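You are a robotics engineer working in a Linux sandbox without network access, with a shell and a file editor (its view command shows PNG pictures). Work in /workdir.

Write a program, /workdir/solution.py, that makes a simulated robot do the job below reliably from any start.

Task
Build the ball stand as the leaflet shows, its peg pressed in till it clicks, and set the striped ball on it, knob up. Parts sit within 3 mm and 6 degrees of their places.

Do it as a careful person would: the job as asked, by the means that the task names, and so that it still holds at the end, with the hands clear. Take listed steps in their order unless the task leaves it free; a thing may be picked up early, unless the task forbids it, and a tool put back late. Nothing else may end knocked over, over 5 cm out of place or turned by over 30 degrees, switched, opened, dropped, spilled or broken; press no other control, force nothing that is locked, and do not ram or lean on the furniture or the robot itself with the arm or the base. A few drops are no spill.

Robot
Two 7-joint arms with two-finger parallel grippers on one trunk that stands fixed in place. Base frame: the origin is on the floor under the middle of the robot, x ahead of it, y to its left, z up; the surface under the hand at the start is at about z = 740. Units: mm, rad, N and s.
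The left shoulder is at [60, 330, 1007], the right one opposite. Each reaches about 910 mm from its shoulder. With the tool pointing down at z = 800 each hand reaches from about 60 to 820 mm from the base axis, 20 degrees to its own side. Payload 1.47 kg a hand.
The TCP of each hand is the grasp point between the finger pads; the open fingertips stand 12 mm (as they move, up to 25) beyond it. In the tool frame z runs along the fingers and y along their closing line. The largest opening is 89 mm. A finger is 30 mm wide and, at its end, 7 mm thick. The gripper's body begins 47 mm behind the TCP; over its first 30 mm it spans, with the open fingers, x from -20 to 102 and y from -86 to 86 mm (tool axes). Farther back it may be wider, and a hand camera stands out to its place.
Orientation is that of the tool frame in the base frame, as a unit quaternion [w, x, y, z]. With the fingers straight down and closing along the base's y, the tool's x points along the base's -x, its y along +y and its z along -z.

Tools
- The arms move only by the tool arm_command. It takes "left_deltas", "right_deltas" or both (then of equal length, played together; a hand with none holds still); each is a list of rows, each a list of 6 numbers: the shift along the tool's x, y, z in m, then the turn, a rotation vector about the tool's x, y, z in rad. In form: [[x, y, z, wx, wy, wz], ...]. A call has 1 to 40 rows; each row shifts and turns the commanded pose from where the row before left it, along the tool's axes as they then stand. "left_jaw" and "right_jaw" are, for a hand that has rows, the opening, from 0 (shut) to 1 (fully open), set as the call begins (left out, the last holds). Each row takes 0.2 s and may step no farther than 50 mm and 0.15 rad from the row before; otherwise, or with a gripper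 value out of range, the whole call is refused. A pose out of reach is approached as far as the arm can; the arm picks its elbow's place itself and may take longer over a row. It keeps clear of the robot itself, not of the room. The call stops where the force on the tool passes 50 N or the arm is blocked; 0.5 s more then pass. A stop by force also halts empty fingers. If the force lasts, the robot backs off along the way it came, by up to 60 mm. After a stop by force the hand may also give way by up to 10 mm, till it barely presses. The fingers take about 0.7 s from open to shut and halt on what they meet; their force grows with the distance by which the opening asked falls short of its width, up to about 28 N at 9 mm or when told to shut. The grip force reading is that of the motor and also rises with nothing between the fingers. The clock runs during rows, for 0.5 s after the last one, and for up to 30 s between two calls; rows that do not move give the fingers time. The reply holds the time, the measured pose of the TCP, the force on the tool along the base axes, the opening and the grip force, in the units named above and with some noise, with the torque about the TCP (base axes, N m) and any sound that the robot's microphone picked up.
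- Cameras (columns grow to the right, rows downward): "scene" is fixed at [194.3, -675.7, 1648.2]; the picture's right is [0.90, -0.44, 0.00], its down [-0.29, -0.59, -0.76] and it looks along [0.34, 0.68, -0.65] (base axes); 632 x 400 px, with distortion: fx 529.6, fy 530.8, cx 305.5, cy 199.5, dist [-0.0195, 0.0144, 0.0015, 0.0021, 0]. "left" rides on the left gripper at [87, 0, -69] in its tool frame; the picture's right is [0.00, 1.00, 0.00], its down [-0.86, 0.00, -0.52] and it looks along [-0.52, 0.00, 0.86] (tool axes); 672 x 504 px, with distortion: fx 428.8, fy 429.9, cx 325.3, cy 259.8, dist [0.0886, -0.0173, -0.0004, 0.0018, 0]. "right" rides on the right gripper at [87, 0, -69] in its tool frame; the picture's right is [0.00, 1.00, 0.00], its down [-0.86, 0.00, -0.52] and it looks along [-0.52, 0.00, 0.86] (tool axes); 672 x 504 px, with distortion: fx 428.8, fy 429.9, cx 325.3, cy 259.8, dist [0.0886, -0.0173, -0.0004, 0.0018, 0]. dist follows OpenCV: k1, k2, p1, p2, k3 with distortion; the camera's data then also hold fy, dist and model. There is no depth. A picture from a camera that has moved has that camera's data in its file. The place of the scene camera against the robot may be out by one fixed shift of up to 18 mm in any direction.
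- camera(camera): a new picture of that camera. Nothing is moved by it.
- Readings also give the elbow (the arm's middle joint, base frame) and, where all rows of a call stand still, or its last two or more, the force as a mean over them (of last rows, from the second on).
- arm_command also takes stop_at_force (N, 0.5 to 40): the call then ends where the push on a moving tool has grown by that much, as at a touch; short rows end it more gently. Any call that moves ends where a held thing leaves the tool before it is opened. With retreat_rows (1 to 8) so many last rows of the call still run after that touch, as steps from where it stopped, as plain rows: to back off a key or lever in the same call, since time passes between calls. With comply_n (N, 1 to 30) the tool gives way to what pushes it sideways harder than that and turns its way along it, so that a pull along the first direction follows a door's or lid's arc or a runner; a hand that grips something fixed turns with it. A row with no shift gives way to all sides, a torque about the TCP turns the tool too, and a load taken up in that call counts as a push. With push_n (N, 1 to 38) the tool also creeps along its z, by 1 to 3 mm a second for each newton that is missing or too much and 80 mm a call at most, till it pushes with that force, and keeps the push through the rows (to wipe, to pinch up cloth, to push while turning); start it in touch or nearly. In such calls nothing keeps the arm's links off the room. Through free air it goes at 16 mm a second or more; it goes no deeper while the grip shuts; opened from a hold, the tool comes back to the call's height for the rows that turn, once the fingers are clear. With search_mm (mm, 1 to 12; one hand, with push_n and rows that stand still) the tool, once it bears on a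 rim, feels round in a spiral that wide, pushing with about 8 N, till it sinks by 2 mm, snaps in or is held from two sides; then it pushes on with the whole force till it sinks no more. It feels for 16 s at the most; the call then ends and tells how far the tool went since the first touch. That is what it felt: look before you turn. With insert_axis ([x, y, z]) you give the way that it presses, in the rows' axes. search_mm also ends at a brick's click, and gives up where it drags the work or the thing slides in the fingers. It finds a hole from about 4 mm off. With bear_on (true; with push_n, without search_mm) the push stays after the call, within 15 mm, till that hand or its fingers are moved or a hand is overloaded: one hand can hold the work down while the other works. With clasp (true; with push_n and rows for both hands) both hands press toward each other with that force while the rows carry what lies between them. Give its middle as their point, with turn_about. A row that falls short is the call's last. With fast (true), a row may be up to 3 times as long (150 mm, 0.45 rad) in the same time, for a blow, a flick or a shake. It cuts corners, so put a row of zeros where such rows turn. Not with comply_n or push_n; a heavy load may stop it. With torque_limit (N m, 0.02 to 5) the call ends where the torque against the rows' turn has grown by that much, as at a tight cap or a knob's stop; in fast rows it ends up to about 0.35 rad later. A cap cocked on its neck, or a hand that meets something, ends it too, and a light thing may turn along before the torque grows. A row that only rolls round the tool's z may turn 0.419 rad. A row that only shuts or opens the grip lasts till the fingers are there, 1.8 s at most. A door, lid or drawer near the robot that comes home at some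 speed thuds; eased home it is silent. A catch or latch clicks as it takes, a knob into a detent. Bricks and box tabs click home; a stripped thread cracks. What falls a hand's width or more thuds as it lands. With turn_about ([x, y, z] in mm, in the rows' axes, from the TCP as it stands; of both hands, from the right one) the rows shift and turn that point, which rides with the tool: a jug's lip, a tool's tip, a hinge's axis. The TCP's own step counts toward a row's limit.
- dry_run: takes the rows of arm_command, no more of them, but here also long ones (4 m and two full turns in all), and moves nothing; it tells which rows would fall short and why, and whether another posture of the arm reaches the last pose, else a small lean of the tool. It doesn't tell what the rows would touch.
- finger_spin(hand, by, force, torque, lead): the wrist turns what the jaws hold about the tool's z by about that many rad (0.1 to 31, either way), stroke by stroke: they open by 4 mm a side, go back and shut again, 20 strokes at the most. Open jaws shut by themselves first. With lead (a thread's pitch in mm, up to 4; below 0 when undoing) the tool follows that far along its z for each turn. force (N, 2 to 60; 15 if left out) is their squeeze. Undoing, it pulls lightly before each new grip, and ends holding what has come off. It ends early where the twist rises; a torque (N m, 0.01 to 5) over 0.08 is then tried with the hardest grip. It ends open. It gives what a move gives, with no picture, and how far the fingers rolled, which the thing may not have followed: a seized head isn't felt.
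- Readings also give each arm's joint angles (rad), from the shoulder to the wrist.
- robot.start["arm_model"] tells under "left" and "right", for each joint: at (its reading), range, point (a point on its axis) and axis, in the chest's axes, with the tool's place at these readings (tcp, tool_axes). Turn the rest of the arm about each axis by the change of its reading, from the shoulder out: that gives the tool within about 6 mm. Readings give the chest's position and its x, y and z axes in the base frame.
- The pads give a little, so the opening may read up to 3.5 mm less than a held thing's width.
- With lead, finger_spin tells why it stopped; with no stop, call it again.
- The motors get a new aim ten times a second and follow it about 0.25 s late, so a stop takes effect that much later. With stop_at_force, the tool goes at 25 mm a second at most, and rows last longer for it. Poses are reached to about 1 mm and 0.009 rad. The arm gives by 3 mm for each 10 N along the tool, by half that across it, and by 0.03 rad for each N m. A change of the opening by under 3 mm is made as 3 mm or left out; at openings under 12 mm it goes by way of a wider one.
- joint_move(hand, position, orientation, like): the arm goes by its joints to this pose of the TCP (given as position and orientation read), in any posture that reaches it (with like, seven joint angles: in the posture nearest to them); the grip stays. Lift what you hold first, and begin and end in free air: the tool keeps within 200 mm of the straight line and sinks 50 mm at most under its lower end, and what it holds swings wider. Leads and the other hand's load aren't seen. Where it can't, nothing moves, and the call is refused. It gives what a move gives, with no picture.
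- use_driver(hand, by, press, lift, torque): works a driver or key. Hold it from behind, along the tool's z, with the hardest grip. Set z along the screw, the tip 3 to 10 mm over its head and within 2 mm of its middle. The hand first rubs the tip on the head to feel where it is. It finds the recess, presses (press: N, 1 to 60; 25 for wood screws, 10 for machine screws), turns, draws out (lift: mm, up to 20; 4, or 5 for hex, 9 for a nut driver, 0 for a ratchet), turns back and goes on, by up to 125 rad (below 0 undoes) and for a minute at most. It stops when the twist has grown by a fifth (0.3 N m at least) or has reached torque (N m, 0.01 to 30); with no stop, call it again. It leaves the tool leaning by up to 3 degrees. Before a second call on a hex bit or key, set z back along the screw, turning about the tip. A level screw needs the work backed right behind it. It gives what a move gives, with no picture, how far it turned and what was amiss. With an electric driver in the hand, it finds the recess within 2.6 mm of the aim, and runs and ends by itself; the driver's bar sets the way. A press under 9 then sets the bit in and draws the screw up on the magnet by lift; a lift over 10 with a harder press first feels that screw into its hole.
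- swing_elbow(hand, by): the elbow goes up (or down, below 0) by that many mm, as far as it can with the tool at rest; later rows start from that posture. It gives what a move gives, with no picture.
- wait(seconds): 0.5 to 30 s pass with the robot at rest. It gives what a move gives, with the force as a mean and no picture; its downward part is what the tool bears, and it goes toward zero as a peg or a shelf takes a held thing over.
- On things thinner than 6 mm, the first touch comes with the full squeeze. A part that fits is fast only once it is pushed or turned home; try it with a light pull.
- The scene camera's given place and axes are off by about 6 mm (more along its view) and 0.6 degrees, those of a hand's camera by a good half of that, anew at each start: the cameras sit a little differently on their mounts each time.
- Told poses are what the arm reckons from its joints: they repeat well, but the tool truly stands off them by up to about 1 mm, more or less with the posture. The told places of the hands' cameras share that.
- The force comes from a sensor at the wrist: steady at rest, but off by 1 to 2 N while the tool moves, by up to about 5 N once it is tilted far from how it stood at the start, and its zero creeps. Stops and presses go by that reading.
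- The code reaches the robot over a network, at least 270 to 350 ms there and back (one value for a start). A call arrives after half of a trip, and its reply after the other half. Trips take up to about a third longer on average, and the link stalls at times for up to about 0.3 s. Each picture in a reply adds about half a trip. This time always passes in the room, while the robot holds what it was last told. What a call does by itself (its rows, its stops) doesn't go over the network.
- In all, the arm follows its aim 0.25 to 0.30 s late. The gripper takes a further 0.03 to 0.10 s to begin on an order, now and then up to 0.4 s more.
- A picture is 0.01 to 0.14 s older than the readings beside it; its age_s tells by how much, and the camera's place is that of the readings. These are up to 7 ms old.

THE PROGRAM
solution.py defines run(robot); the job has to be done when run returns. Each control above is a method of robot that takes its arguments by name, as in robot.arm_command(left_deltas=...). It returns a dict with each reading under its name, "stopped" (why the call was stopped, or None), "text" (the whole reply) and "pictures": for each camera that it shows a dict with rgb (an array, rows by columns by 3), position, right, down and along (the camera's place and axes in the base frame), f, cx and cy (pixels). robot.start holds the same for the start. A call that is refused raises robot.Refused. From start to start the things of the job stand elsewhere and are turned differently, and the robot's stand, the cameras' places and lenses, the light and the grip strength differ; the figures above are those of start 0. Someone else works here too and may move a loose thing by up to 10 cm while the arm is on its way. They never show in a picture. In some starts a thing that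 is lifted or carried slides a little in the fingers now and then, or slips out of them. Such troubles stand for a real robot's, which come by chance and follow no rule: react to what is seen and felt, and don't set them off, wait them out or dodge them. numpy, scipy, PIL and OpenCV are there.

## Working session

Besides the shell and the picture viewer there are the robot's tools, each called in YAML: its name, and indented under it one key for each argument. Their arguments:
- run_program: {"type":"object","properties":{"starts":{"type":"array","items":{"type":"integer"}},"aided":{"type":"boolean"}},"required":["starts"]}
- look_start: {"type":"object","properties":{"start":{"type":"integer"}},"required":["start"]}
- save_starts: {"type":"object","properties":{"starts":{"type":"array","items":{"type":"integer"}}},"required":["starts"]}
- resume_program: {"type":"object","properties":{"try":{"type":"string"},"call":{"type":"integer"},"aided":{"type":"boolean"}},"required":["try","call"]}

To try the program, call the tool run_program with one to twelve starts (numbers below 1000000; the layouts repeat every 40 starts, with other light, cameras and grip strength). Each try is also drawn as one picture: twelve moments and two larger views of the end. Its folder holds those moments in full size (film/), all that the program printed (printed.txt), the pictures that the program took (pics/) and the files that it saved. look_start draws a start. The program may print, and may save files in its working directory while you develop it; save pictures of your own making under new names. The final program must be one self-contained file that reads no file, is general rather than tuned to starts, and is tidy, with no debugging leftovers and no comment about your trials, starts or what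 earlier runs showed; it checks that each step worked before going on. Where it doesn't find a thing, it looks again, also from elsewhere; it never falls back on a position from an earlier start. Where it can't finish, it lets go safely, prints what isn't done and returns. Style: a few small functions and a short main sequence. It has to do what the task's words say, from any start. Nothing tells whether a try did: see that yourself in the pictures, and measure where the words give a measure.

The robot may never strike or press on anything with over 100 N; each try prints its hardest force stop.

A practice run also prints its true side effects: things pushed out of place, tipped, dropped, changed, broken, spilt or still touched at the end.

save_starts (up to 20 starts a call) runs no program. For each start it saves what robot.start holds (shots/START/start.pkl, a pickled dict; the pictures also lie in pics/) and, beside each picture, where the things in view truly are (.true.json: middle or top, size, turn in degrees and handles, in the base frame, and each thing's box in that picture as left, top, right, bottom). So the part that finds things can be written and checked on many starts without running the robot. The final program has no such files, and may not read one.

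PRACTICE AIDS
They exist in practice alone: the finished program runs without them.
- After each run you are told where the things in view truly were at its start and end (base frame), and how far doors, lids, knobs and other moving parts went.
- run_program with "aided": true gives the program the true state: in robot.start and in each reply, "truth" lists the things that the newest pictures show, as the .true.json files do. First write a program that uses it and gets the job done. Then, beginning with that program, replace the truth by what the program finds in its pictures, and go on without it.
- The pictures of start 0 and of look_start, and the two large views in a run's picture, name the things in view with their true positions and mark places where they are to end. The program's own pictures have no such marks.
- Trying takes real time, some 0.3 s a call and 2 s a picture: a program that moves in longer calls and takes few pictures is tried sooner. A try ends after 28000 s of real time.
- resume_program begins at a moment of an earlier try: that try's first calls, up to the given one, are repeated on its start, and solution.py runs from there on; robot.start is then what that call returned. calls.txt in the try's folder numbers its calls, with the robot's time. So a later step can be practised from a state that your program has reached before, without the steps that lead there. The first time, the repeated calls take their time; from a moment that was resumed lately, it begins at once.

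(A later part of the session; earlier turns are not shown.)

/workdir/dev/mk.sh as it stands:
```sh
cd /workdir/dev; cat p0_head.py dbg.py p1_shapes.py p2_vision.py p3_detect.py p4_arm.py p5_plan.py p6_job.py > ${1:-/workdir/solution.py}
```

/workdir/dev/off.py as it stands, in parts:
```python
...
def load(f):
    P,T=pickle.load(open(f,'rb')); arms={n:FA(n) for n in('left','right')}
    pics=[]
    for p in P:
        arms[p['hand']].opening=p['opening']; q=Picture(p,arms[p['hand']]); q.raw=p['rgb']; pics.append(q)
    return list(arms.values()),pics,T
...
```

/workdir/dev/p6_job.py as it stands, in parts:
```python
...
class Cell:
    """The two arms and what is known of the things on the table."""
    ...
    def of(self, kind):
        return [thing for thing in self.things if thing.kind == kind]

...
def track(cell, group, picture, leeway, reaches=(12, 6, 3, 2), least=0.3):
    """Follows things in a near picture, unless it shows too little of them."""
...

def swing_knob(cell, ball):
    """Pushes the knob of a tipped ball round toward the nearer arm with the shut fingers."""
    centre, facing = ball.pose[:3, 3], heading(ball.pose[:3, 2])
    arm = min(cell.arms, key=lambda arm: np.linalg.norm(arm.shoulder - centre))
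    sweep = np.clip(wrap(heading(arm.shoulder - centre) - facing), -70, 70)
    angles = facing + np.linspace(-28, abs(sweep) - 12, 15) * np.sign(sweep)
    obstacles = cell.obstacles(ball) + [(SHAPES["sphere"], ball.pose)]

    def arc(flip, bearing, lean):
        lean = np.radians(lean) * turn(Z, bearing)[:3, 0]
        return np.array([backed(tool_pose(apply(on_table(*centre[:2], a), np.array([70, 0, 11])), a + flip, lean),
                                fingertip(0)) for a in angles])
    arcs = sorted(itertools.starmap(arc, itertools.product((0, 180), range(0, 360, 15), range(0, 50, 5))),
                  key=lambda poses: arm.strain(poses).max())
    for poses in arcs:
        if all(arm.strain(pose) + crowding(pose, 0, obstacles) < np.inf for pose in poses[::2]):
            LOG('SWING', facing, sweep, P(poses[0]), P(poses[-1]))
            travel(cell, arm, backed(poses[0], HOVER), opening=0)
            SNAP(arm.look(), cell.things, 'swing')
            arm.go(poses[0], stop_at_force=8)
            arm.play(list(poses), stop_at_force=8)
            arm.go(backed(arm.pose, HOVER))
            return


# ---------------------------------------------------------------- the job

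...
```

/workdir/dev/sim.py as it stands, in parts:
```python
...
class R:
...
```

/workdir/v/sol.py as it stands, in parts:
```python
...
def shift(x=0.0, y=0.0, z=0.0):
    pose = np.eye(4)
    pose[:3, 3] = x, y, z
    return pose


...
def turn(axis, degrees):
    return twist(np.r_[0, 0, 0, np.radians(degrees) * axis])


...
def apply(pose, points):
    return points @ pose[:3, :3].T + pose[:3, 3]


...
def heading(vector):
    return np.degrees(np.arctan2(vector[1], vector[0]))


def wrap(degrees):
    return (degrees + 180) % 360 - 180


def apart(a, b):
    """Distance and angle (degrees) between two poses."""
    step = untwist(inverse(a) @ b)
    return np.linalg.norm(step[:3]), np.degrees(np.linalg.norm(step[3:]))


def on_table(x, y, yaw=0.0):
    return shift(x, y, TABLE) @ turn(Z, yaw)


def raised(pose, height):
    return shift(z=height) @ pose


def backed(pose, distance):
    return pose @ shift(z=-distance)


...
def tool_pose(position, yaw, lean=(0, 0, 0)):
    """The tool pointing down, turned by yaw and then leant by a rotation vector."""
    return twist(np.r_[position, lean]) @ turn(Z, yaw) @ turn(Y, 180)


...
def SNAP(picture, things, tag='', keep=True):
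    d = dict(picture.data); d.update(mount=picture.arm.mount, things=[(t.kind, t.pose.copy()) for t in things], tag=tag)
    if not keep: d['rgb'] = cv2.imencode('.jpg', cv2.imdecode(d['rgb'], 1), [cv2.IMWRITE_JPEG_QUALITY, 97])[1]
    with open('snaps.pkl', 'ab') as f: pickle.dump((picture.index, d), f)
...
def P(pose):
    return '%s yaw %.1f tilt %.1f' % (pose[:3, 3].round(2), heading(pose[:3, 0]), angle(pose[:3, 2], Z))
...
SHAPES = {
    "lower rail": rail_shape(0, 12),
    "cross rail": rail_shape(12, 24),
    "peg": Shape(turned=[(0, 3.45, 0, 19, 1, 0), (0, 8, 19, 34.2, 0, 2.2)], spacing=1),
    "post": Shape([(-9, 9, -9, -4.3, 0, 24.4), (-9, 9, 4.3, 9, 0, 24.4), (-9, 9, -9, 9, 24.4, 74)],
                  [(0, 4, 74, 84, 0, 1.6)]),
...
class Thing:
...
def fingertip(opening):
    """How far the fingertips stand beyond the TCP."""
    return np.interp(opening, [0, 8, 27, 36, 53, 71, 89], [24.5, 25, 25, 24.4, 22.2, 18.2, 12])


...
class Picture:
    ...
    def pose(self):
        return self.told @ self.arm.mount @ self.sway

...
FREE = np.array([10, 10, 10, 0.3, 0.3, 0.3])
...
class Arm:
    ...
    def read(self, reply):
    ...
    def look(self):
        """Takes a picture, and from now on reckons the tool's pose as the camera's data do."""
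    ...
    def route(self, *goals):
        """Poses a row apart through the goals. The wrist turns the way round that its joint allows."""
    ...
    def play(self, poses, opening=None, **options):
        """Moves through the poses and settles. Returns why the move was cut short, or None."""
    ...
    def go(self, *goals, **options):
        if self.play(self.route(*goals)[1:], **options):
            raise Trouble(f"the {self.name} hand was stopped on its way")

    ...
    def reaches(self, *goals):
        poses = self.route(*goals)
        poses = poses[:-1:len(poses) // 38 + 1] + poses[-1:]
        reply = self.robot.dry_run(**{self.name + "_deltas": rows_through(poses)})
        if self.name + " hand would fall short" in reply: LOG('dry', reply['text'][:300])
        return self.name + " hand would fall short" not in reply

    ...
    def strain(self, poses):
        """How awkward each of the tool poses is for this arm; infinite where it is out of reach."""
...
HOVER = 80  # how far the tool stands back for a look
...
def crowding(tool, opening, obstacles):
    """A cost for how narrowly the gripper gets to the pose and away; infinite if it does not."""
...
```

```bash
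cd /workdir; python - <<'E'
import re
p='dev/p6_job.py'; s=open(p).read()
old=s[s.index("def swing_knob"):s.index("# ---------------------------------------------------------------- the job")]
new='''def swing_knob(cell, ball):
    """Pushes the knob of a tipped ball round toward the nearer arm with the shut fingers."""
    centre, facing = ball.pose[:3, 3], heading(ball.pose[:3, 2])
    arm = min(cell.arms, key=lambda arm: np.linalg.norm(arm.shoulder - centre))
    sweep = np.clip(wrap(heading(arm.shoulder - centre) - facing), -70, 70)
    obstacles = cell.obstacles(ball) + [(SHAPES["sphere"], ball.pose)]

    def arc(start, spin, bearing, lean):
        lean = np.radians(lean) * turn(Z, bearing)[:3, 0]
        return np.array([backed(tool_pose(apply(on_table(*centre[:2], a), np.array([72, 0, 11])), a + spin, lean),
                                fingertip(0)) for a in facing + np.linspace(-start, abs(sweep) - 12, 15) * np.sign(sweep)])
    ways = itertools.product((25, 20), (0, 15, 30, 150, 165, 180, 195, 210, 330, 345), range(0, 360, 15), range(0, 50, 5))
    for poses in sorted(itertools.starmap(arc, ways), key=lambda poses: arm.strain(poses).max()):
        if arm.strain(poses).max() + crowding(poses[0], 0, cell.obstacles()) < np.inf and all(
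                crowding(pose, 0, obstacles) < np.inf for pose in poses[::2]) and arm.reaches(*poses):
            LOG('SWING', facing, sweep, P(poses[0]), P(poses[-1]))
            travel(cell, arm, backed(poses[0], HOVER), opening=0)
            SNAP(arm.look(), cell.things, 'swing')
            arm.go(poses[0], stop_at_force=8)
            arm.play(list(poses), stop_at_force=8)
            arm.go(backed(arm.pose, HOVER))
            return


'''
open(p,'w').write(s.replace(old,new))
E
cat dev/sim.py; cat > dev/t8.py <<'E'
import sys,time
__name__='x'
exec(open('/workdir/dev/sim.py').read())
cell=Cell(R(13)); cell.things=[Thing(k,p) for k,p in pickle.load(open('/workdir/v/things13.pkl','rb'))]
ball=cell.of('ball')[0]; arm=cell.arms[1]
def travel(*a,**k): raise SystemExit('found %.1f s'%(time.time()-t0))
LOG=print
t0=time.time()
swing_knob(cell,ball); print('none',time.time()-t0)
E
sh dev/mk.sh; cd v; python ../dev/t8.py
```

```text
# planning only, on the true layouts
import sys,os,pickle,glob,time
os.chdir('/workdir/v'); os.system('sh /workdir/dev/mk.sh /workdir/v/sol.py'); exec(compile(open('/workdir/v/sol.py').read(),'/workdir/v/sol.py','exec'))
sys.path.insert(0,'/workdir'); import truthlib
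def layout(s):
    out=[]; T=truthlib.things(s)
    for t in T:
        k=KIND.get(t['name'])
        if k is None or any(o.kind==k and np.linalg.norm(o.c-t['centre'])<3 for o in out): continue
        th=Thing(k,on_table(*t['centre'][:2],t['yaw'])@RESTS[k][0]); th.c=np.array(t['centre'])
        if k=='leaflet':
            if abs(t['centre'][1])>450: continue
            th.pose=on_table(*t['centre'][:2],t['yaw']+90)@shift(-96)@RESTS[k][0]
        if k=='ball':
            if '-b' in sys.argv: print(s,t)
            th.pose=shift(*t['centre'])@turn(Z,BALLYAW.get(s,t['yaw']))@turn(Y,t['tilt'])@shift(z=-13)
        out.append(th)
    return out
BALLYAW={13:-74,14:-112,31:-135,33:-100,9:-115,34:-55,35:-170}
class R:
    Refused=KeyError
    def __init__(s,n): s.start=truthlib.start(n)
Arm.reaches=lambda *a:True
def transfer(cell,m):
    a,b=m.pick@m.grasp.pose,m.place@m.grasp.pose
    m.thing.pose=m.place
    out.append('%s%s%s%.0f'%({'lower rail':'L','cross rail':'C','peg':'g','post':'p','top ring':'R','ball':'B'}[m.thing.kind],m.arm.name[0],'' if m.target.final else '~',COST[0])+('(%d>%d)'%(round(tilt(m.pick)),round(tilt(m.place))) if m.thing.kind=='ball' else ''))
def press_peg(cell,peg,cross): peg.pose=raised(cross.pose,5)
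def travel(*a,**k): pass
Arm.go=Arm.play=Arm.look=SNAP=lambda *a,**k:None
if __name__=='__main__':
  for s in [int(a) for a in sys.argv[1:] if a[0]!='-']:
    t0=time.time(); cell=Cell(R(s)); cell.things=layout(s); out=[]; miss=missing(cell.things)
    if any(k in PINCHES for k in miss): print(s,'no truth for',miss); continue
    try: build(cell); r='ok' if not take_stock(cell) else 'LOOP'
    except Trouble as e: r='FAIL %s'%e
    print(s,r,miss or '','%.0fs'%(time.time()-t0),cell.of('lower rail')[0].pose[:2,3].round(),' '.join(out),flush=True)
none 49.92026901245117
```

```bash
cd /workdir/v; cat > ../dev/t8.py <<'E'
import sys,time
__name__='x'
exec(open('/workdir/dev/sim.py').read())
cell=Cell(R(13)); cell.things=[Thing(k,p) for k,p in pickle.load(open('/workdir/v/things13.pkl','rb'))]
ball=cell.of('ball')[0]; arm=cell.arms[1]
for t in cell.things: print(t.kind,P(t.pose))
centre, facing = ball.pose[:3, 3], heading(ball.pose[:3, 2])
print(facing, heading(arm.shoulder-centre))
obstacles = cell.obstacles(ball) + [(SHAPES["sphere"], ball.pose)]
for r in (72,76):
 for a in facing+np.array([25,20,10,0,-15,-30,-45,-58]):
  ok=[]
  for flip,bearing,lean in itertools.product(range(0,360,15),range(0,360,15),range(0,50,5)):
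    T=backed(tool_pose(apply(on_table(*centre[:2], a), np.array([r, 0, 11])), a + flip, np.radians(lean) * turn(Z, bearing)[:3, 0]),fingertip(0))
    s=arm.strain(T)
    if s<np.inf and crowding(T,0,obstacles)<np.inf: ok.append((round(float(s),1),flip,bearing,lean,crowding(T,0,cell.obstacles())<np.inf))
  print(r,round(a),len(ok),sorted(ok)[:5], sum(o[-1] for o in ok))
E
python ../dev/t8.py
```

```text
leaflet [797.11 211.06 740.  ] yaw -1.1 tilt 27.0
ball [ 827.7  -405.97  788.43] yaw 11.1 tilt 124.7
top ring [416.48 -10.57 813.56] yaw -44.2 tilt 0.4
lower rail [415.94 -10.03 739.6 ] yaw -134.0 tilt 0.8
cross rail [416.01 -10.18 741.12] yaw 136.0 tilt 0.6
block [ 524.41 -154.67  740.03] yaw 0.0 tilt 0.0
cork ring [ 574.67 -314.57  740.05] yaw 4.1 tilt 0.0
post [380.34 -46.62 739.8 ] yaw -133.9 tilt 0.4
post [453.29  28.4  741.  ] yaw 46.1 tilt 0.4
post [376.14  26.78 741.  ] yaw -40.3 tilt 1.0
peg [416.08 -10.02 744.39] yaw 133.9 tilt 0.6
post [454.47 -47.74 739.88] yaw -44.6 tilt 0.0
-73.8546597232851 174.34878464519247
72 -49 7 [(7.7, 135, 300, 40, np.True_), (7.7, 150, 300, 40, np.True_), (7.7, 165, 300, 40, False), (7.7, 180, 300, 40, np.True_), (8.4, 150, 300, 45, False)] 3
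72 -54 10 [(7.1, 150, 285, 45, False), (7.6, 135, 300, 40, False), (7.6, 150, 300, 40, False), (7.6, 165, 300, 40, False), (7.6, 180, 300, 40, False)] 0
72 -64 44 [(5.5, 150, 285, 30, False), (5.5, 165, 285, 30, False), (5.5, 180, 285, 30, False), (5.6, 150, 285, 25, False), (5.6, 150, 285, 35, False)] 0
72 -74 91 [(4.5, 165, 270, 30, False), (4.5, 180, 270, 30, False), (4.6, 150, 270, 30, False), (4.6, 165, 270, 25, False), (4.6, 165, 270, 35, False)] 0
72 -89 225 [(3.5, 180, 255, 30, False), (3.6, 165, 255, 30, False), (3.6, 180, 255, 25, False), (3.6, 180, 270, 30, False), (3.6, 195, 270, 30, np.True_)] 176
72 -104 402 [(2.6, 195, 255, 30, np.True_), (2.6, 315, 255, 30, np.True_), (2.7, 0, 270, 30, np.True_), (2.7, 180, 255, 30, np.True_), (2.7, 195, 255, 25, np.True_)] 402
72 -119 624 [(1.8, 0, 255, 25, np.True_), (1.8, 15, 255, 25, np.True_), (1.8, 210, 255, 25, np.True_), (1.8, 315, 255, 25, np.True_), (1.8, 330, 255, 25, np.True_)] 624
72 -132 793 [(1.4, 0, 255, 20, np.True_), (1.4, 15, 255, 20, np.True_), (1.4, 30, 255, 20, np.True_), (1.4, 315, 255, 20, np.True_), (1.4, 330, 255, 20, np.True_)] 793
76 -49 7 [(7.9, 135, 300, 40, np.True_), (7.9, 150, 300, 40, np.True_), (7.9, 165, 300, 40, np.True_), (7.9, 180, 300, 40, np.True_), (8.6, 150, 300, 45, np.True_)] 7
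76 -54 17 [(6.1, 150, 285, 30, np.True_), (6.1, 165, 285, 30, False), (6.2, 150, 285, 35, False), (6.2, 165, 285, 35, False), (6.6, 150, 285, 40, False)] 4
76 -64 46 [(5.2, 165, 270, 25, False), (5.6, 150, 285, 30, False), (5.6, 165, 285, 30, False), (5.6, 180, 285, 30, False), (5.6, 195, 285, 30, False)] 2
76 -74 100 [(4.6, 165, 270, 30, False), (4.6, 180, 270, 30, False), (4.7, 150, 270, 30, False), (4.7, 165, 270, 25, False), (4.7, 165, 270, 35, False)] 1
76 -89 245 [(3.5, 180, 255, 30, False), (3.6, 180, 255, 35, False), (3.6, 180, 270, 30, np.True_), (3.6, 195, 270, 30, np.True_), (3.6, 315, 270, 30, np.True_)] 235
76 -104 437 [(2.6, 195, 255, 30, np.True_), (2.6, 315, 255, 30, np.True_), (2.7, 0, 270, 30, np.True_), (2.7, 180, 255, 30, np.True_), (2.7, 195, 255, 25, np.True_)] 437
76 -119 676 [(1.7, 0, 255, 25, np.True_), (1.7, 15, 255, 25, np.True_), (1.7, 210, 255, 25, np.True_), (1.7, 300, 255, 25, np.True_), (1.7, 315, 255, 25, np.True_)] 676
76 -132 853 [(1.3, 0, 255, 20, np.True_), (1.3, 15, 255, 20, np.True_), (1.3, 30, 255, 20, np.True_), (1.3, 225, 255, 20, np.True_), (1.3, 300, 255, 20, np.True_)] 853
```

```bash
cd /workdir; python - <<'E'
import re
p='dev/p6_job.py'; s=open(p).read()
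old=s[s.index("def swing_knob"):s.index("# ---------------------------------------------------------------- the job")]
new='''def raking_poses(centre, bearing):
    """Poses of the shut fingers just above the table, beside a ball and at this bearing from it."""
    for radius, spin, way, lean in itertools.product((66, 70, 74), (0, 180), range(0, 360, 15), range(0, 50, 5)):
        tip = apply(on_table(*centre[:2], bearing), radius * X)
        pose = tool_pose(tip, bearing + spin, np.radians(lean) * turn(Z, way)[:3, 0])
        yield radius, raised(backed(pose, fingertip(0)), 4 + 15 * abs(pose[2, 0]) + 7 * abs(pose[2, 1]))


def swing_knob(cell, ball):
    """Rakes the knob of a tipped ball round toward the nearer arm, which can then grasp it."""
    centre, facing = ball.pose[:3, 3], heading(ball.pose[:3, 2])
    arm = min(cell.arms, key=lambda arm: np.linalg.norm(arm.shoulder - centre))
    sweep, poses = np.clip(wrap(heading(arm.shoulder - centre) - facing), -60, 60), []
    for bearing in facing + np.linspace(-26, abs(sweep) - 12, 8) * np.sign(sweep):
        obstacles = cell.obstacles(ball) + [(SHAPES["sphere"], ball.pose) if poses else ball.solid]
        ranked = sorted(((arm.strain(pose) + radius / 3 + (apart(pose, poses[-1])[1] / 10 if poses else 0), pose)
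                         for radius, pose in raking_poses(centre, bearing)), key=lambda entry: entry[0])
        pose = next((pose for cost, pose in ranked if cost < np.inf and crowding(pose, 0, obstacles) < np.inf), None)
        if pose is None or poses and apart(pose, poses[-1])[1] > 45:
            break
        poses.append(pose)
    for p in poses: LOG('SWING', facing, P(p), np.linalg.norm((p @ shift(z=24.5))[:2, 3] - centre[:2]))
    if len(poses) > 3 and arm.reaches(backed(poses[0], HOVER), *poses):
        travel(cell, arm, backed(poses[0], HOVER), opening=0)
        picture = arm.look()
        track(cell, [ball], picture, FREE)
        SNAP(picture, cell.things, 'swing')
        poses = [shift(*(ball.pose[:2, 3] - centre[:2])) @ pose for pose in poses]
        arm.go(poses[0], stop_at_force=8)
        arm.play(arm.route(*poses)[1:], stop_at_force=8)
        arm.go(raised(backed(arm.pose, HOVER), 20))


'''
open(p,'w').write(s.replace(old,new))
E
cat > dev/t8.py <<'E'
import sys,time
__name__='x'
exec(open('/workdir/dev/sim.py').read())
cell=Cell(R(13)); cell.things=[Thing(k,p) for k,p in pickle.load(open('/workdir/v/things13.pkl','rb'))]
ball=cell.of('ball')[0]; arm=cell.arms[1]
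def travel(*a,**k): raise SystemExit('found %.1f s'%(time.time()-t0))
LOG=print
t0=time.time()
swing_knob(cell,ball); print('none',time.time()-t0)
E
sh dev/mk.sh; cd v; python ../dev/t8.py
```

```text
SWING -73.8546597232851 [ 863.72 -468.71  769.2 ] yaw -50.6 tilt 140.0 74.0
SWING -73.8546597232851 [ 848.62 -470.07  767.53] yaw -58.8 tilt 140.0 66.0
SWING -73.8546597232851 [ 839.19 -474.61  769.38] yaw -67.4 tilt 145.0 65.99999999999996
SWING -73.8546597232851 [ 827.82 -474.05  769.3 ] yaw -79.0 tilt 150.0 65.99999999999999
SWING -73.8546597232851 [ 815.29 -471.97  768.74] yaw -90.1 tilt 150.0 65.99999999999997
SWING -73.8546597232851 [ 803.18 -470.82  770.05] yaw -99.3 tilt 150.0 66.00000000000003
SWING -73.8546597232851 [ 791.49 -467.47  771.2 ] yaw -108.6 tilt 150.0 65.99999999999997
SWING -73.8546597232851 [ 782.51 -462.03  772.06] yaw -119.4 tilt 155.0 65.99999999999997found 7.6 s
```

run_program:
  starts: [3,13,34,2,16,9]
  aided: true

```text
start 3: the program ran to its end; ended at 805 s after 354 calls; force stops 0; side effects: none; picture: runs/014_start3/film.png
truly, at the start (base frame, mm): lower rail middle [439.0, 30.0, 752.0], turned -13.0 degrees; cross rail middle [558.0, 333.0, 752.0], turned -17.0 degrees; slotted post middle [557.0, 178.0, 782.0], turned 11.0 degrees; slotted post middle [459.0, 144.0, 782.0], turned -92.0 degrees; slotted post middle [520.0, 208.0, 782.0], turned -78.0 degrees; slotted post middle [518.0, 143.0, 782.0], turned -25.0 degrees; top ring middle [703.0, -203.0, 745.0], turned 177.0 degrees; striped ball middle [410.0, -238.0, 801.0], turned -162.0 degrees; locking peg middle [683.0, -47.0, 748.0], turned 43.0 degrees; peg block middle [525.0, -155.0, 752.0], turned -90.0 degrees; cork ring middle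 [575.0, -315.0, 747.0], turned -90.0 degrees; leaflet middle [814.0, 303.0, 873.0], turned -97.0 degrees
truly, at the end (base frame, mm): lower rail middle [412.0, -14.0, 752.0], turned -45.0 degrees; cross rail middle [412.0, -13.0, 752.0], turned 45.0 degrees; slotted post middle [451.0, -52.0, 782.0], turned -45.0 degrees; slotted post middle [451.0, 25.0, 782.0], turned 45.0 degrees; top ring middle [413.0, -13.0, 819.0], turned -135.0 degrees; striped ball middle [413.0, -13.0, 869.0], turned -147.0 degrees; cork ring middle [575.0, -315.0, 747.0], turned -90.0 degrees; peg block middle [525.0, -155.0, 752.0], turned -90.0 degrees
Setback: the top ring is not where it was.
The stand is built and the ball sits on it.

start 13: the program ran to its end; ended at 1729 s after 697 calls; force stops 0; side effects: none; picture: runs/014_start13/film.png
truly, at the start (base frame, mm): lower rail middle [690.0, 25.0, 752.0], turned 40.0 degrees; cross rail middle [434.0, 239.0, 752.0], turned -56.0 degrees; slotted post middle [603.0, 139.0, 782.0], turned -1.0 degrees; slotted post middle [558.0, 160.0, 782.0], turned -58.0 degrees; slotted post middle [704.0, 161.0, 782.0], turned -97.0 degrees; slotted post middle [613.0, 263.0, 782.0], turned 21.0 degrees; top ring middle [835.0, -220.0, 745.0], turned 35.0 degrees; striped ball middle [828.0, -418.0, 781.0], turned 161.0 degrees; locking peg middle [512.0, 113.0, 748.0], turned -44.0 degrees; peg block middle [525.0, -155.0, 752.0], turned -90.0 degrees; cork ring middle [575.0, -315.0, 747.0], turned -90.0 degrees
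truly, at the end (base frame, mm): lower rail middle [412.0, -12.0, 752.0], turned 45.0 degrees; cross rail middle [412.0, -12.0, 752.0], turned -45.0 degrees; slotted post middle [449.0, 26.0, 782.0], turned 45.0 degrees; slotted post middle [373.0, 26.0, 782.0], turned -45.0 degrees; slotted post middle [373.0, -49.0, 782.0], turned -135.0 degrees; slotted post middle [450.0, -51.0, 782.0], turned -45.0 degrees; top ring middle [412.0, -12.0, 819.0], turned 45.0 degrees; striped ball middle [813.0, -406.0, 781.0], turned 101.0 degrees; cork ring middle [575.0, -315.0, 747.0], turned -90.0 degrees; peg block middle [525.0, -155.0, 752.0], turned -90.0 degrees
Setback: no grasp brings the ball to its place as things lie.
Setback: the fingers did not close on the ball.
Setback: the ball is not where it was.
Setback: the fingers did not close on the ball.
Setback: the fingers did not close on the ball.
Setback: the fingers did not close on the ball.
Setback: the fingers did not close on the ball.
Setback: the fingers did not close on the ball.
Setback: the fingers did not close on the ball.
Setback: the fingers did not close on the ball.
Not finished: the fingers did not close on the ball.

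start 34: the program ran to its end; ended at 689 s after 304 calls; force stops 0; side effects: none; picture: runs/014_start34/film.png
truly, at the start (base frame, mm): lower rail middle [633.0, -176.0, 752.0], turned -90.0 degrees; cross rail middle [738.0, -42.0, 752.0], turned -24.0 degrees; slotted post middle [645.0, 49.0, 782.0], turned -27.0 degrees; slotted post middle [631.0, 124.0, 782.0], turned -59.0 degrees; slotted post middle [698.0, 118.0, 782.0], turned -122.0 degrees; slotted post middle [712.0, 231.0, 782.0], turned 9.0 degrees; top ring middle [483.0, 29.0, 745.0], turned -37.0 degrees; striped ball middle [580.0, -121.0, 785.0], turned -153.0 degrees; locking peg middle [480.0, -229.0, 748.0], turned 152.0 degrees; peg block middle [575.0, -205.0, 752.0], turned -90.0 degrees; cork ring middle [625.0, -365.0, 747.0], turned -90.0 degrees
truly, at the end (base frame, mm): lower rail middle [383.0, 222.0, 752.0], turned -45.0 degrees; cross rail middle [382.0, 222.0, 752.0], turned 45.0 degrees; slotted post middle [421.0, 260.0, 782.0], turned 45.0 degrees; slotted post middle [421.0, 184.0, 782.0], turned 135.0 degrees; slotted post middle [344.0, 260.0, 782.0], turned -45.0 degrees; top ring middle [383.0, 221.0, 819.0], turned -45.0 degrees; striped ball middle [383.0, 221.0, 869.0], turned 43.0 degrees
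The stand is built and the ball sits on it.

start 2: the program ran to its end; ended at 2226 s after 795 calls; force stops 0; side effects: none; picture: runs/014_start2/film.png
truly, at the start (base frame, mm): lower rail middle [561.0, -73.0, 752.0], turned -92.0 degrees; cross rail middle [445.0, -89.0, 752.0], turned -5.0 degrees; slotted post middle [475.0, -24.0, 782.0], turned 1.0 degrees; slotted post middle [539.0, 34.0, 782.0], turned -113.0 degrees; slotted post middle [657.0, 107.0, 782.0], turned -101.0 degrees; slotted post middle [619.0, 35.0, 782.0], turned -38.0 degrees; top ring middle [811.0, -189.0, 745.0], turned -157.0 degrees; striped ball middle [809.0, -183.0, 799.0], turned -52.0 degrees; locking peg middle [422.0, -159.0, 748.0], turned -15.0 degrees; peg block middle [525.0, -255.0, 752.0], turned -90.0 degrees; cork ring middle [575.0, -415.0, 747.0], turned -90.0 degrees
truly, at the end (base frame, mm): lower rail middle [444.0, -168.0, 765.0], turned 67.0 degrees; slotted post middle [475.0, -24.0, 782.0], turned 1.0 degrees; slotted post middle [539.0, 34.0, 782.0], turned -113.0 degrees; slotted post middle [657.0, 107.0, 782.0], turned -101.0 degrees; slotted post middle [619.0, 35.0, 782.0], turned -38.0 degrees; top ring middle [811.0, -189.0, 745.0], turned -157.0 degrees; striped ball middle [809.0, -183.0, 799.0], turned -52.0 degrees; peg block middle [525.0, -255.0, 752.0], turned -90.0 degrees
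Setback: the lower rail is not where it was.
Setback: not found: peg.
Setback: not found: peg.
Setback: not found: peg.
Setback: not found: peg.
Setback: not found: peg.
Setback: not found: peg.
Setback: not found: peg.
Setback: not found: peg.
Setback: not found: peg.
Not finished: not found: peg.

start 16: the program ran to its end; ended at 1564 s after 660 calls; force stops 0; side effects: none; picture: runs/014_start16/film.png
truly, at the start (base frame, mm): lower rail middle [572.0, -17.0, 752.0], turned 146.0 degrees; cross rail middle [645.0, 96.0, 752.0], turned 161.0 degrees; slotted post middle [656.0, 160.0, 782.0], turned -31.0 degrees; slotted post middle [651.0, 217.0, 782.0], turned -93.0 degrees; slotted post middle [740.0, 193.0, 782.0], turned -99.0 degrees; slotted post middle [609.0, 227.0, 782.0], turned 38.0 degrees; top ring middle [873.0, -186.0, 745.0], turned 0.0 degrees; striped ball middle [741.0, -166.0, 801.0], turned 17.0 degrees; locking peg middle [542.0, -104.0, 748.0], turned -147.0 degrees; peg block middle [625.0, -155.0, 752.0], turned -90.0 degrees; cork ring middle [675.0, -315.0, 747.0], turned -90.0 degrees
truly, at the end (base frame, mm): lower rail middle [433.0, 9.0, 752.0], turned -135.0 degrees; cross rail middle [433.0, 9.0, 752.0], turned 135.0 degrees; slotted post middle [471.0, -29.0, 782.0], turned -45.0 degrees; slotted post middle [471.0, 47.0, 782.0], turned 45.0 degrees; top ring middle [434.0, 9.0, 819.0], turned -45.0 degrees; striped ball middle [674.0, -315.0, 809.0], turned 4.0 degrees; cork ring middle [674.0, -315.0, 747.0], turned -90.0 degrees
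Setback: the lower rail slipped out of the fingers.
Setback: no grasp brings the post to its place as things lie.
Setback: no grasp brings the post to its place as things lie.
Setback: no grasp brings the post to its place as things lie.
Setback: no grasp brings the post to its place as things lie.
Setback: no grasp brings the post to its place as things lie.
Setback: no grasp brings the post to its place as things lie.
Setback: no grasp brings the post to its place as things lie.
Setback: no grasp brings the post to its place as things lie.
Not finished: no grasp brings the post to its place as things lie.

start 9: the program ran to its end; ended at 1584 s after 668 calls; force stops 0; side effects: none; picture: runs/014_start9/film.png
truly, at the start (base frame, mm): lower rail middle [503.0, 24.0, 752.0], turned 96.0 degrees; cross rail middle [550.0, 204.0, 752.0], turned 95.0 degrees; slotted post middle [662.0, 104.0, 782.0], turned -17.0 degrees; slotted post middle [495.0, 275.0, 782.0], turned -81.0 degrees; slotted post middle [614.0, 237.0, 782.0], turned -103.0 degrees; slotted post middle [728.0, 285.0, 782.0], turned 4.0 degrees; top ring middle [733.0, -14.0, 745.0], turned -104.0 degrees; striped ball middle [645.0, -191.0, 783.0], turned -33.0 degrees; locking peg middle [616.0, 0.0, 748.0], turned 1.0 degrees; peg block middle [575.0, -105.0, 752.0], turned -90.0 degrees; cork ring middle [625.0, -265.0, 747.0], turned -90.0 degrees
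truly, at the end (base frame, mm): lower rail middle [402.0, -31.0, 752.0], turned 136.0 degrees; cross rail middle [402.0, -31.0, 752.0], turned 45.0 degrees; slotted post middle [441.0, -69.0, 782.0], turned -45.0 degrees; slotted post middle [364.0, -70.0, 782.0], turned -134.0 degrees; slotted post middle [363.0, 7.0, 782.0], turned 136.0 degrees; slotted post middle [440.0, 7.0, 782.0], turned 45.0 degrees; top ring middle [403.0, -31.0, 819.0], turned -44.0 degrees; striped ball middle [625.0, -265.0, 809.0], turned -139.0 degrees; locking peg middle [402.0, -31.0, 762.0], turned 70.0 degrees; cork ring middle [625.0, -265.0, 747.0], turned -90.0 degrees
Setback: the left hand was stopped on its way.
Setback: the peg did not stay where it was put.
Setback: no grasp brings the post to its place as things lie.
Setback: no grasp brings the post to its place as things lie.
Setback: no grasp brings the post to its place as things lie.
Setback: no grasp brings the post to its place as things lie.
Setback: no grasp brings the post to its place as things lie.
Setback: no grasp brings the post to its place as things lie.
Setback: no grasp brings the post to its place as things lie.
Not finished: no grasp brings the post to its place as things lie.
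```

```bash
cd /workdir; cat dev/snaps.py; grep -v "picture\| find \|still\|adopt" runs/014_start2/log.txt | awk '/MOVE/{f=1} f' | head -60 | cut -c1-220
```

```text
# usage: snaps.py run out.png scale idx...   (overlay of model edges on the snapped pictures)
exec(open('/workdir/dev/off.py').read())
def snaps(run):
    out={}
    with open(f'/workdir/runs/{run}/snaps.pkl','rb') as f:
        while True:
            try: i,d=pickle.load(f)
            except EOFError: break
            d['rgb']=cv2.imdecode(d['rgb'],1)[...,::-1]
            a=FA(d['hand']); a.opening=d['opening']; a.mount=d['mount']
            p=Picture(d,a); p.raw=d['rgb']; p.tag=d['tag']; p.things=[Thing(k,q) for k,q in d['things']]
            out[i]=p
    return out
if __name__=='__main__':
    S=snaps(sys.argv[1]); s=float(sys.argv[3]); idx=[int(i) for i in sys.argv[4:]] or list(S)
    ims=[]
    for i in idx:
        p=S[i]; im=np.ascontiguousarray(draw(p,[t for t in p.things if t.kind!='leaflet'],max(s,1)))
        cv2.putText(im,f'{i} {p.tag}',(5,25),0,0.9,(255,255,255),2); ims.append(im)
    mosaic(ims,sys.argv[2],min(len(ims),max(1,int(2100/(672*s)))),min(s,1))
 488 MOVE lower rail left final cost 0.4 [560. -72. 740.] tilt 0 lean 0 -> [400. 120. 740.] tilt 0 lean 0
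 515   call l 242.6 [563.7 -39.5 846.5] err [-3.1 -2.3  2.5 -0.1 -0.2 -0. ] F [0.1, -0.2, 0.2] open 35.5 0.0   
 517 track ['lower rail'] 0.94 [-0.28 -0.62 -0.    0.   -0.   -0.01] | vs truth [-0.2  0.3  0. ] yaw -0.1 tilt 0.0/0.0
 519   call l 245.9 [561.4 -43.2 814.4] err [ 0.5  0.5 -0.4 -0.1 -0.2 -0.2] F [0.0, -0.1, 0.2] open 35.5 0.0 8  
 523   call l 248.5 [562.  -42.3 775.5] err [-0.4 -0.1 -0.5 -0.1 -0.2 -0.2] F [0.0, -0.1, 0.3] open 35.5 0.1 8  
 525   call l 249.9 [562.  -42.7 768.9] err [-0.  -0.1  0.1 -0.1 -0.2 -0.2] F [-0.1, 0.0, 0.3] open 35.5 0.1 8  
 527 track ['lower rail'] 0.84 [-0.13 -0.14 -0.    0.    0.   -0.01] | vs truth [-0.1  0.1  0. ] yaw -0.1 tilt 0.0/0.0
 531   call l 253.0 [562.1 -42.9 769.1] err [-0.  -0.1  0.1 -0.1 -0.  -0.2] F [-0.1, -0.1, 0.2] open 20.0 25.1   
 533 track ['lower rail'] 0.81 [ 0.03  0.08 -0.   -0.   -0.   -0.  ] | vs truth [-0.   0.2  0. ] yaw 0.0 tilt 0.1/0.0
 533 hold [-0.1   0.08  0.13  0.    0.15  0.  ]
 535   call l 254.9 [562.2 -43.5 799.6] err [ 0.5 -0.1 -0.5 -0.  -0.2 -0. ] F [0.2, -0.3, -0.1] open 20.0 24.8   
 544   call l 261.1 [377.2  99.5 814.8] err [-0.7 -1.5 -0.7 -0.1  0.  -0. ] F [-0.1, -0.2, -0.1] open 20.0 25.3   
 546 held 0.8 | vs truth [-0.2 -0.7 -0.5] yaw 0.0 tilt 2.6/2.0
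 549   call l 264.4 [377.5  99.4 780.1] err [ 0.3 -1.3 -0.3 -0.  -0.  -0.1] F [-0.1, -0.1, -0.1] open 20.0 24.6 15  
 551 held 0.8 | vs truth [-0.4 -0.9 -0.6] yaw 0.0 tilt 0.2/0.0
 554   call l 266.4 [378.4  98.7 776.3] err [ 0.4 -0.2 -0.5  0.1 -0.3 -0. ] F [-0.1, -0.1, -0.1] open 20.0 25.2   
 556   call l 267.7 [378.3  98.5 772.4] err [ 0.2 -0.1 -0.1  0.1 -0.3 -0. ] F [0.0, 0.0, 0.1] open 20.0 25.0   
 558   call l 269.2 [378.5  98.4 769.7] err [ 0.7  0.1 -9.3  0.1 -0.3 -0. ] F [-0.1, -0.3, 0.3] open 20.0 24.8 4 stopped in row 3 (left hand): touch 
 558 SEAT lower rail 0 -0.1 [ 0.26  0.12  0.11  0.07 -0.27 -0.03]
 560   call l 271.3 [378.5  98.5 769.7] err [ 0.1 -0.1  0.   0.1 -0.3 -0. ] F [0.0, -0.1, 0.1] open 35.9 0.0   
 561   call l 272.8 [376.2  95.6 850.2] err [-0.6  0.3 -0.6  0.   0.  -0. ] F [-0.1, 0.0, -0.1] open 35.9 0.0   
 563 RESULT lower rail [ 0.2  -0.23 -0.   -0.    0.    0.04] | vs truth [-0.3 -1.  -0. ] yaw 0.0 tilt 0.0/0.0
 566   call l 277.7 [ 428.4  480.5 1029.1] err [-1.6 -0.5  0.9 -0.1  0.1 -0.2] F [0.0, 0.0, 0.0] open 88.8 0.0   
 572 MOVE cross rail right final cost 1.6 [445. -88. 740.] tilt 0 lean 0 -> [400. 120. 740.] tilt 0 lean 0
 580   call r 287.8 [404.6 -84.6 849.3] err [-1.3 -0.6 -0.3  0.2 -0.2 -0.2] F [0.0, -0.4, 0.4] open 35.5 0.1   
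 581 track ['cross rail'] 0.97 [ 0.45  0.22 -0.   -0.    0.   -0.01] | vs truth [-0.6  0.4  0. ] yaw 0.4 tilt 0.0/0.0
 584   call r 291.1 [404.2 -84.7 814.1] err [-1.3 -0.6 -0.1  0.2 -0.2 -0.2] F [0.2, -0.4, 0.5] open 35.5 0.2 8  
 586   call r 293.8 [405.3 -85.4 775.3] err [-0.1 -0.  -0.3  0.2 -0.1 -0.2] F [0.0, -0.4, 0.3] open 35.5 0.1 8  
 587   call r 295.1 [405.6 -85.3 768.9] err [ 0.1 -0.2  0.1  0.2 -0.1 -0.2] F [0.0, -0.3, 0.5] open 35.5 0.1 8  
 589 track ['cross rail'] 0.9 [-0.73  0.04 -0.    0.   -0.   -0.02] | vs truth [0.1 0.3 0. ] yaw 0.4 tilt 0.0/0.0
 593   call r 297.8 [405.5 -85.1 769.2] err [ 0.1  0.   0.1  0.2 -0.1 -0.1] F [0.0, -0.2, 0.4] open 20.0 24.6   
 594 track ['cross rail'] 0.82 [-0.06  0.37  0.    0.   -0.    0.  ] | vs truth [0.1 0.3 0. ] yaw -0.6 tilt 0.2/0.0
 594 hold [ 0.8   0.37  0.15 -0.    0.17 -0.  ]
 597   call r 299.8 [405.7 -85.1 799.5] err [ 0.2 -0.1 -0.3 -0.  -0.1  0. ] F [0.0, -0.3, -0.2] open 20.0 25.2   
 607   call r 305.7 [426.6  91.5 826.9] err [ 0.6 -0.8 -0.7 -0.1  0.   0.2] F [-0.1, -0.3, 0.1] open 20.0 25.3   
 609 held 0.83 | vs truth [0.1 0.7 0.5] yaw -0.2 tilt 0.2/0.0
 609 track ['lower rail'] 0.83 [-1.03 -0.26 -0.    0.   -0.    0.01] | vs truth [ 0.2 -0.1 -0. ] yaw 0.0 tilt 0.0/0.0
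 609 track ['lower rail'] 0.83 [ 0.  0. -0.  0.  0. -0.] | vs truth [ 0.2 -0.1 -0. ] yaw 0.0 tilt 0.0/0.0
 614   call r 309.2 [428.3  92.6 791.2] err [-0.1  0.1 -0.1 -0.1  0.1  0.3] F [0.0, -0.3, 0.0] open 20.0 25.4 15  
 616 held 0.85 | vs truth [ 0.1 -0.1  0.1] yaw -0.2 tilt 0.2/0.0
 616 track ['lower rail'] 0.73 [ 0.22 -0.2  -0.    0.   -0.   -0.03] | vs truth [-0.1 -0.1 -0. ] yaw 0.0 tilt 0.0/0.0
 616 track ['lower rail'] 0.74 [-0.  0. -0.  0. -0.  0.] | vs truth [-0.1 -0.1 -0. ] yaw 0.0 tilt 0.0/0.0
 619   call r 311.5 [428.2  92.6 787.6] err [-0.2  0.3 -0.4 -0.1  0.1  0.2] F [0.1, -0.2, -0.1] open 20.0 24.4   
 622   call r 312.8 [428.1  92.4 783.6] err [-0.3  0.1  0.1 -0.1  0.1  0.2] F [0.1, -0.4, 0.0] open 20.0 24.9   
 626   call r 316.0 [428.5  93.1 769.3] err [ -0.1   0.9 -13.7  -0.1   0.1   0.2] F [0.0, -0.2, 0.0] open 20.0 25.2 10 stopped in row 12 (right hand): touch 
 626 SEAT cross rail 0 0.14 [-0.09  0.88 -0.14 -0.12  0.13  0.2 ]
 628   call r 318.1 [428.4  92.4 769.4] err [-0.4 -0.6 -0.1 -0.1  0.1  0.2] F [0.0, -0.2, 0.0] open 35.9 0.1   
 629   call r 319.6 [427.4  91.6 849.9] err [ 0.1 -1.1 -0.5 -0.1 -0.1 -0.1] F [0.1, -0.3, -0.1] open 35.9 0.1   
 631 track ['lower rail', 'cross rail'] 0.89 [-0.63  0.32 -0.    0.   -0.   -0.25] | vs truth [ 0.6  0.1 -0. ] yaw -0.2 tilt 0.0/0.0
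 631 RESULT cross rail [ 0.1   0.82 -0.   -0.   -0.   -0.41] | vs truth [ 0.6 -0.6 -0. ] yaw -0.4 tilt 0.0/0.0
 636   call r 326.4 [ 428.6 -480.7 1029.6] err [-1.4  0.7  0.4  0.1  0.4 -0.1] F [0.2, 0.0, 0.2] open 88.4 0.0   
 639 MOVE peg right final cost 18.1 [ 405. -154.  748.] tilt 90 lean 50 -> [401. 121. 754.] tilt 0 lean 40
 649   call r 337.7 [ 500.5 -179.3  819.3] err [ 0.1 -0.2  2.1  0.3  0.4  0.3] F [0.1, -0.3, -0.8] open 32.6 0.0   
 651 track ['peg'] 0.72 [ 0.    0.44 -0.71 -0.09  0.   -0.  ] | vs truth [-1.1  1.2  0. ] yaw 1.3 tilt 90.0/91.0
 654   call r 340.9 [ 474.6 -172.2  798.1] err [ 0.6 -0.4  0.7  0.1  0.4  0.2] F [0.4, -0.3, -0.5] open 32.6 0.1 8  
 656   call r 343.6 [ 446.5 -164.2  773. ] err [0.2 0.2 0.2 0.1 0.4 0.2] F [0.3, -0.5, -0.5] open 32.6 0.1 8  
 657   call r 344.9 [ 442.  -163.7  769.3] err [ 0.2 -0.4  0.   0.1  0.4  0.2] F [0.4, -0.3, -0.3] open 32.6 0.1 8  
 659 track ['peg'] 0.67 [0.   0.57 0.28 0.15 0.   0.  ] | vs truth [-0.7  1.7  0. ] yaw 1.2 tilt 90.0/91.0
 662   call r 347.9 [ 441.8 -163.4  769. ] err [ 0.3 -0.  -0.2  0.1  0.4  0.2] F [0.5, 0.1, 0.4] open 15.9 24.9   
 664 track ['peg'] 0.62 [-0.    0.53  0.02 -0.    0.   -0.  ] | vs truth [-0.8  1.3  0. ] yaw 20.2 tilt 90.0/91.0
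```

View /workdir/runs/014_start2/film.png

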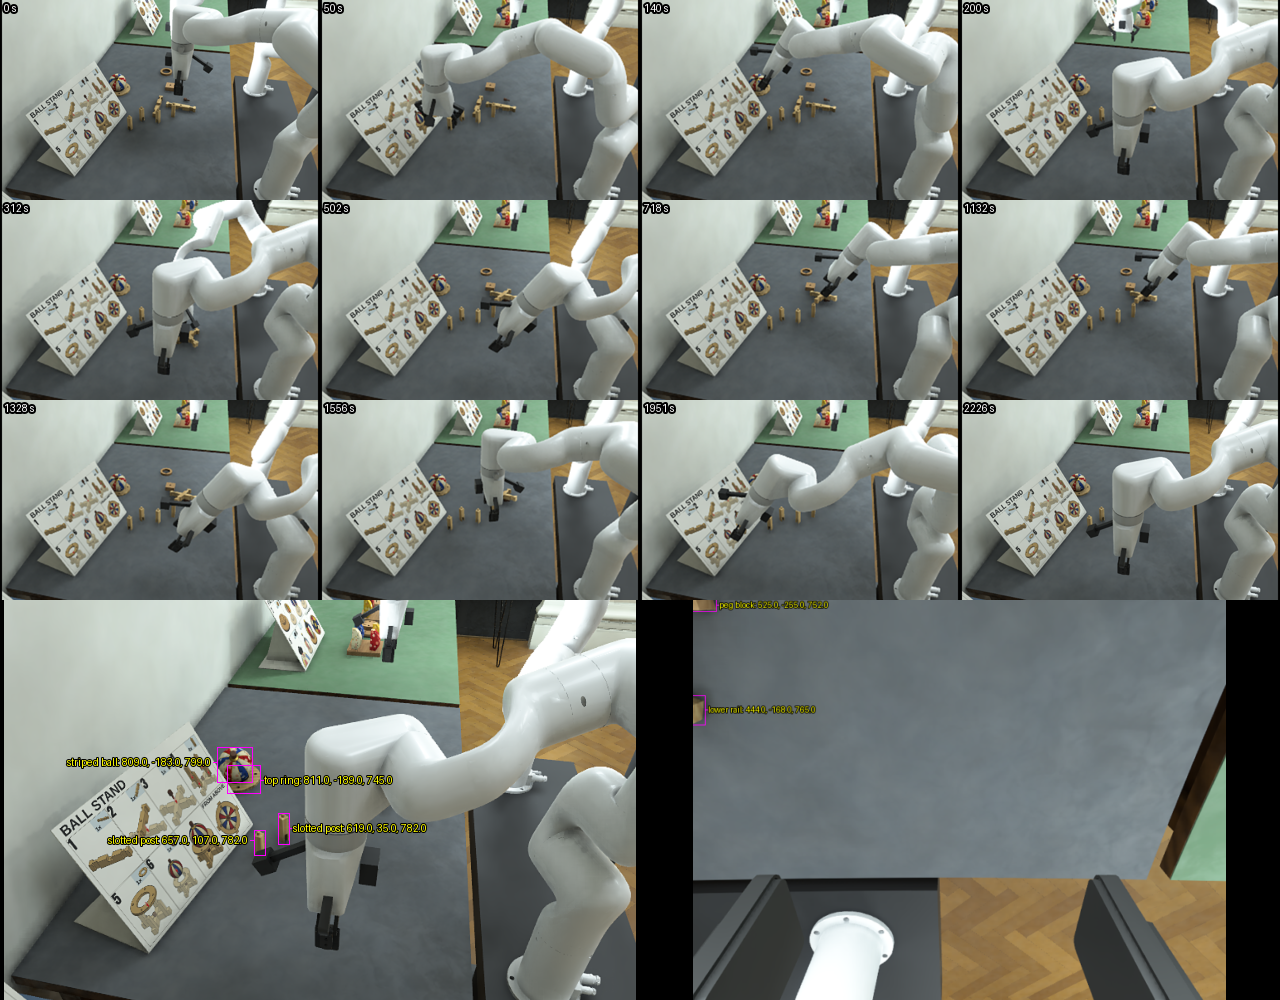

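```bash
cd /workdir; cat > dev/lg.sh <<'E'
# usage: lg.sh run from to [extra-exclude]
awk -v a=$2 -v b=$3 '$1>=a && $1<=b' /workdir/runs/$1/log.txt | grep -v "picture\| find ${4:+\\|$4}" | cut -c1-${W:-190}
E
sh dev/lg.sh 014_start2 664 800 "  call"|head -50
```

```text
 664 track ['peg'] 0.62 [-0.    0.53  0.02 -0.    0.   -0.  ] | vs truth [-0.8  1.3  0. ] yaw 20.2 tilt 90.0/91.0
 664 hold [-0.28  0.53 -0.75  0.   -0.45 -0.  ]
 676 adopt peg 0.74 0.76 2.45 [ 0.87 -0.01 -0.36 -0.    2.46 -0.  ]
 676 held 0.74 | vs truth [ 0.8 -1.   0.7] yaw 1.6 tilt 0.8/1.0
 676 track ['lower rail', 'cross rail'] 0.76 [ 0.17  2.14  0.    0.    0.   -0.1 ] | vs truth [ 2.  -1.5 -0. ] yaw -0.3 tilt 0.0/0.0
 676 track ['cross rail'] 0.92 [-0.32 -0.01  0.   -0.   -0.    0.02] | vs truth [ 1.7 -2.  -0. ] yaw -0.5 tilt 0.0/0.0
 682 adopt peg 0.75 0.77 2.43 [ 0.95 -0.01 -0.36 -0.    2.32 -0.  ]
 682 held 0.75 | vs truth [ 1.1 -0.7  1.1] yaw 1.5 tilt 0.2/1.0
 682 track ['lower rail', 'cross rail'] 0.59 [-0.08  1.31  0.01  0.    0.   -0.01] | vs truth [ 3.  -2.4 -0. ] yaw -0.3 tilt 0.0/0.0
 682 track ['cross rail'] 0.71 [-1.09  0.04  0.   -0.   -0.    0.08] | vs truth [ 2.  -2.1 -0. ] yaw -0.4 tilt 0.0/0.0
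 699 SEAT peg 0 2.5 [-1.46 -0.03 -2.03 -0.03 -0.06  0.06]
 707 adopt peg 0.51 0.56 2.02 [ 1.67 -0.01 -0.2  -0.    0.56 -0.  ]
 707 held 0.56 | vs truth [ 2.1 -1.8  1. ] yaw 1.5 tilt 0.5/1.0
 707 track ['lower rail', 'cross rail'] 0.09 [-0.31 -1.43 -0.   -0.    0.   -0.23] | vs truth [  1.2  -0.1 -17. ] yaw -0.6 tilt 0.0/1.0
 707 TROUBLE the lower rail is not where it was
 730 TROUBLE the lower rail is not where it was
```

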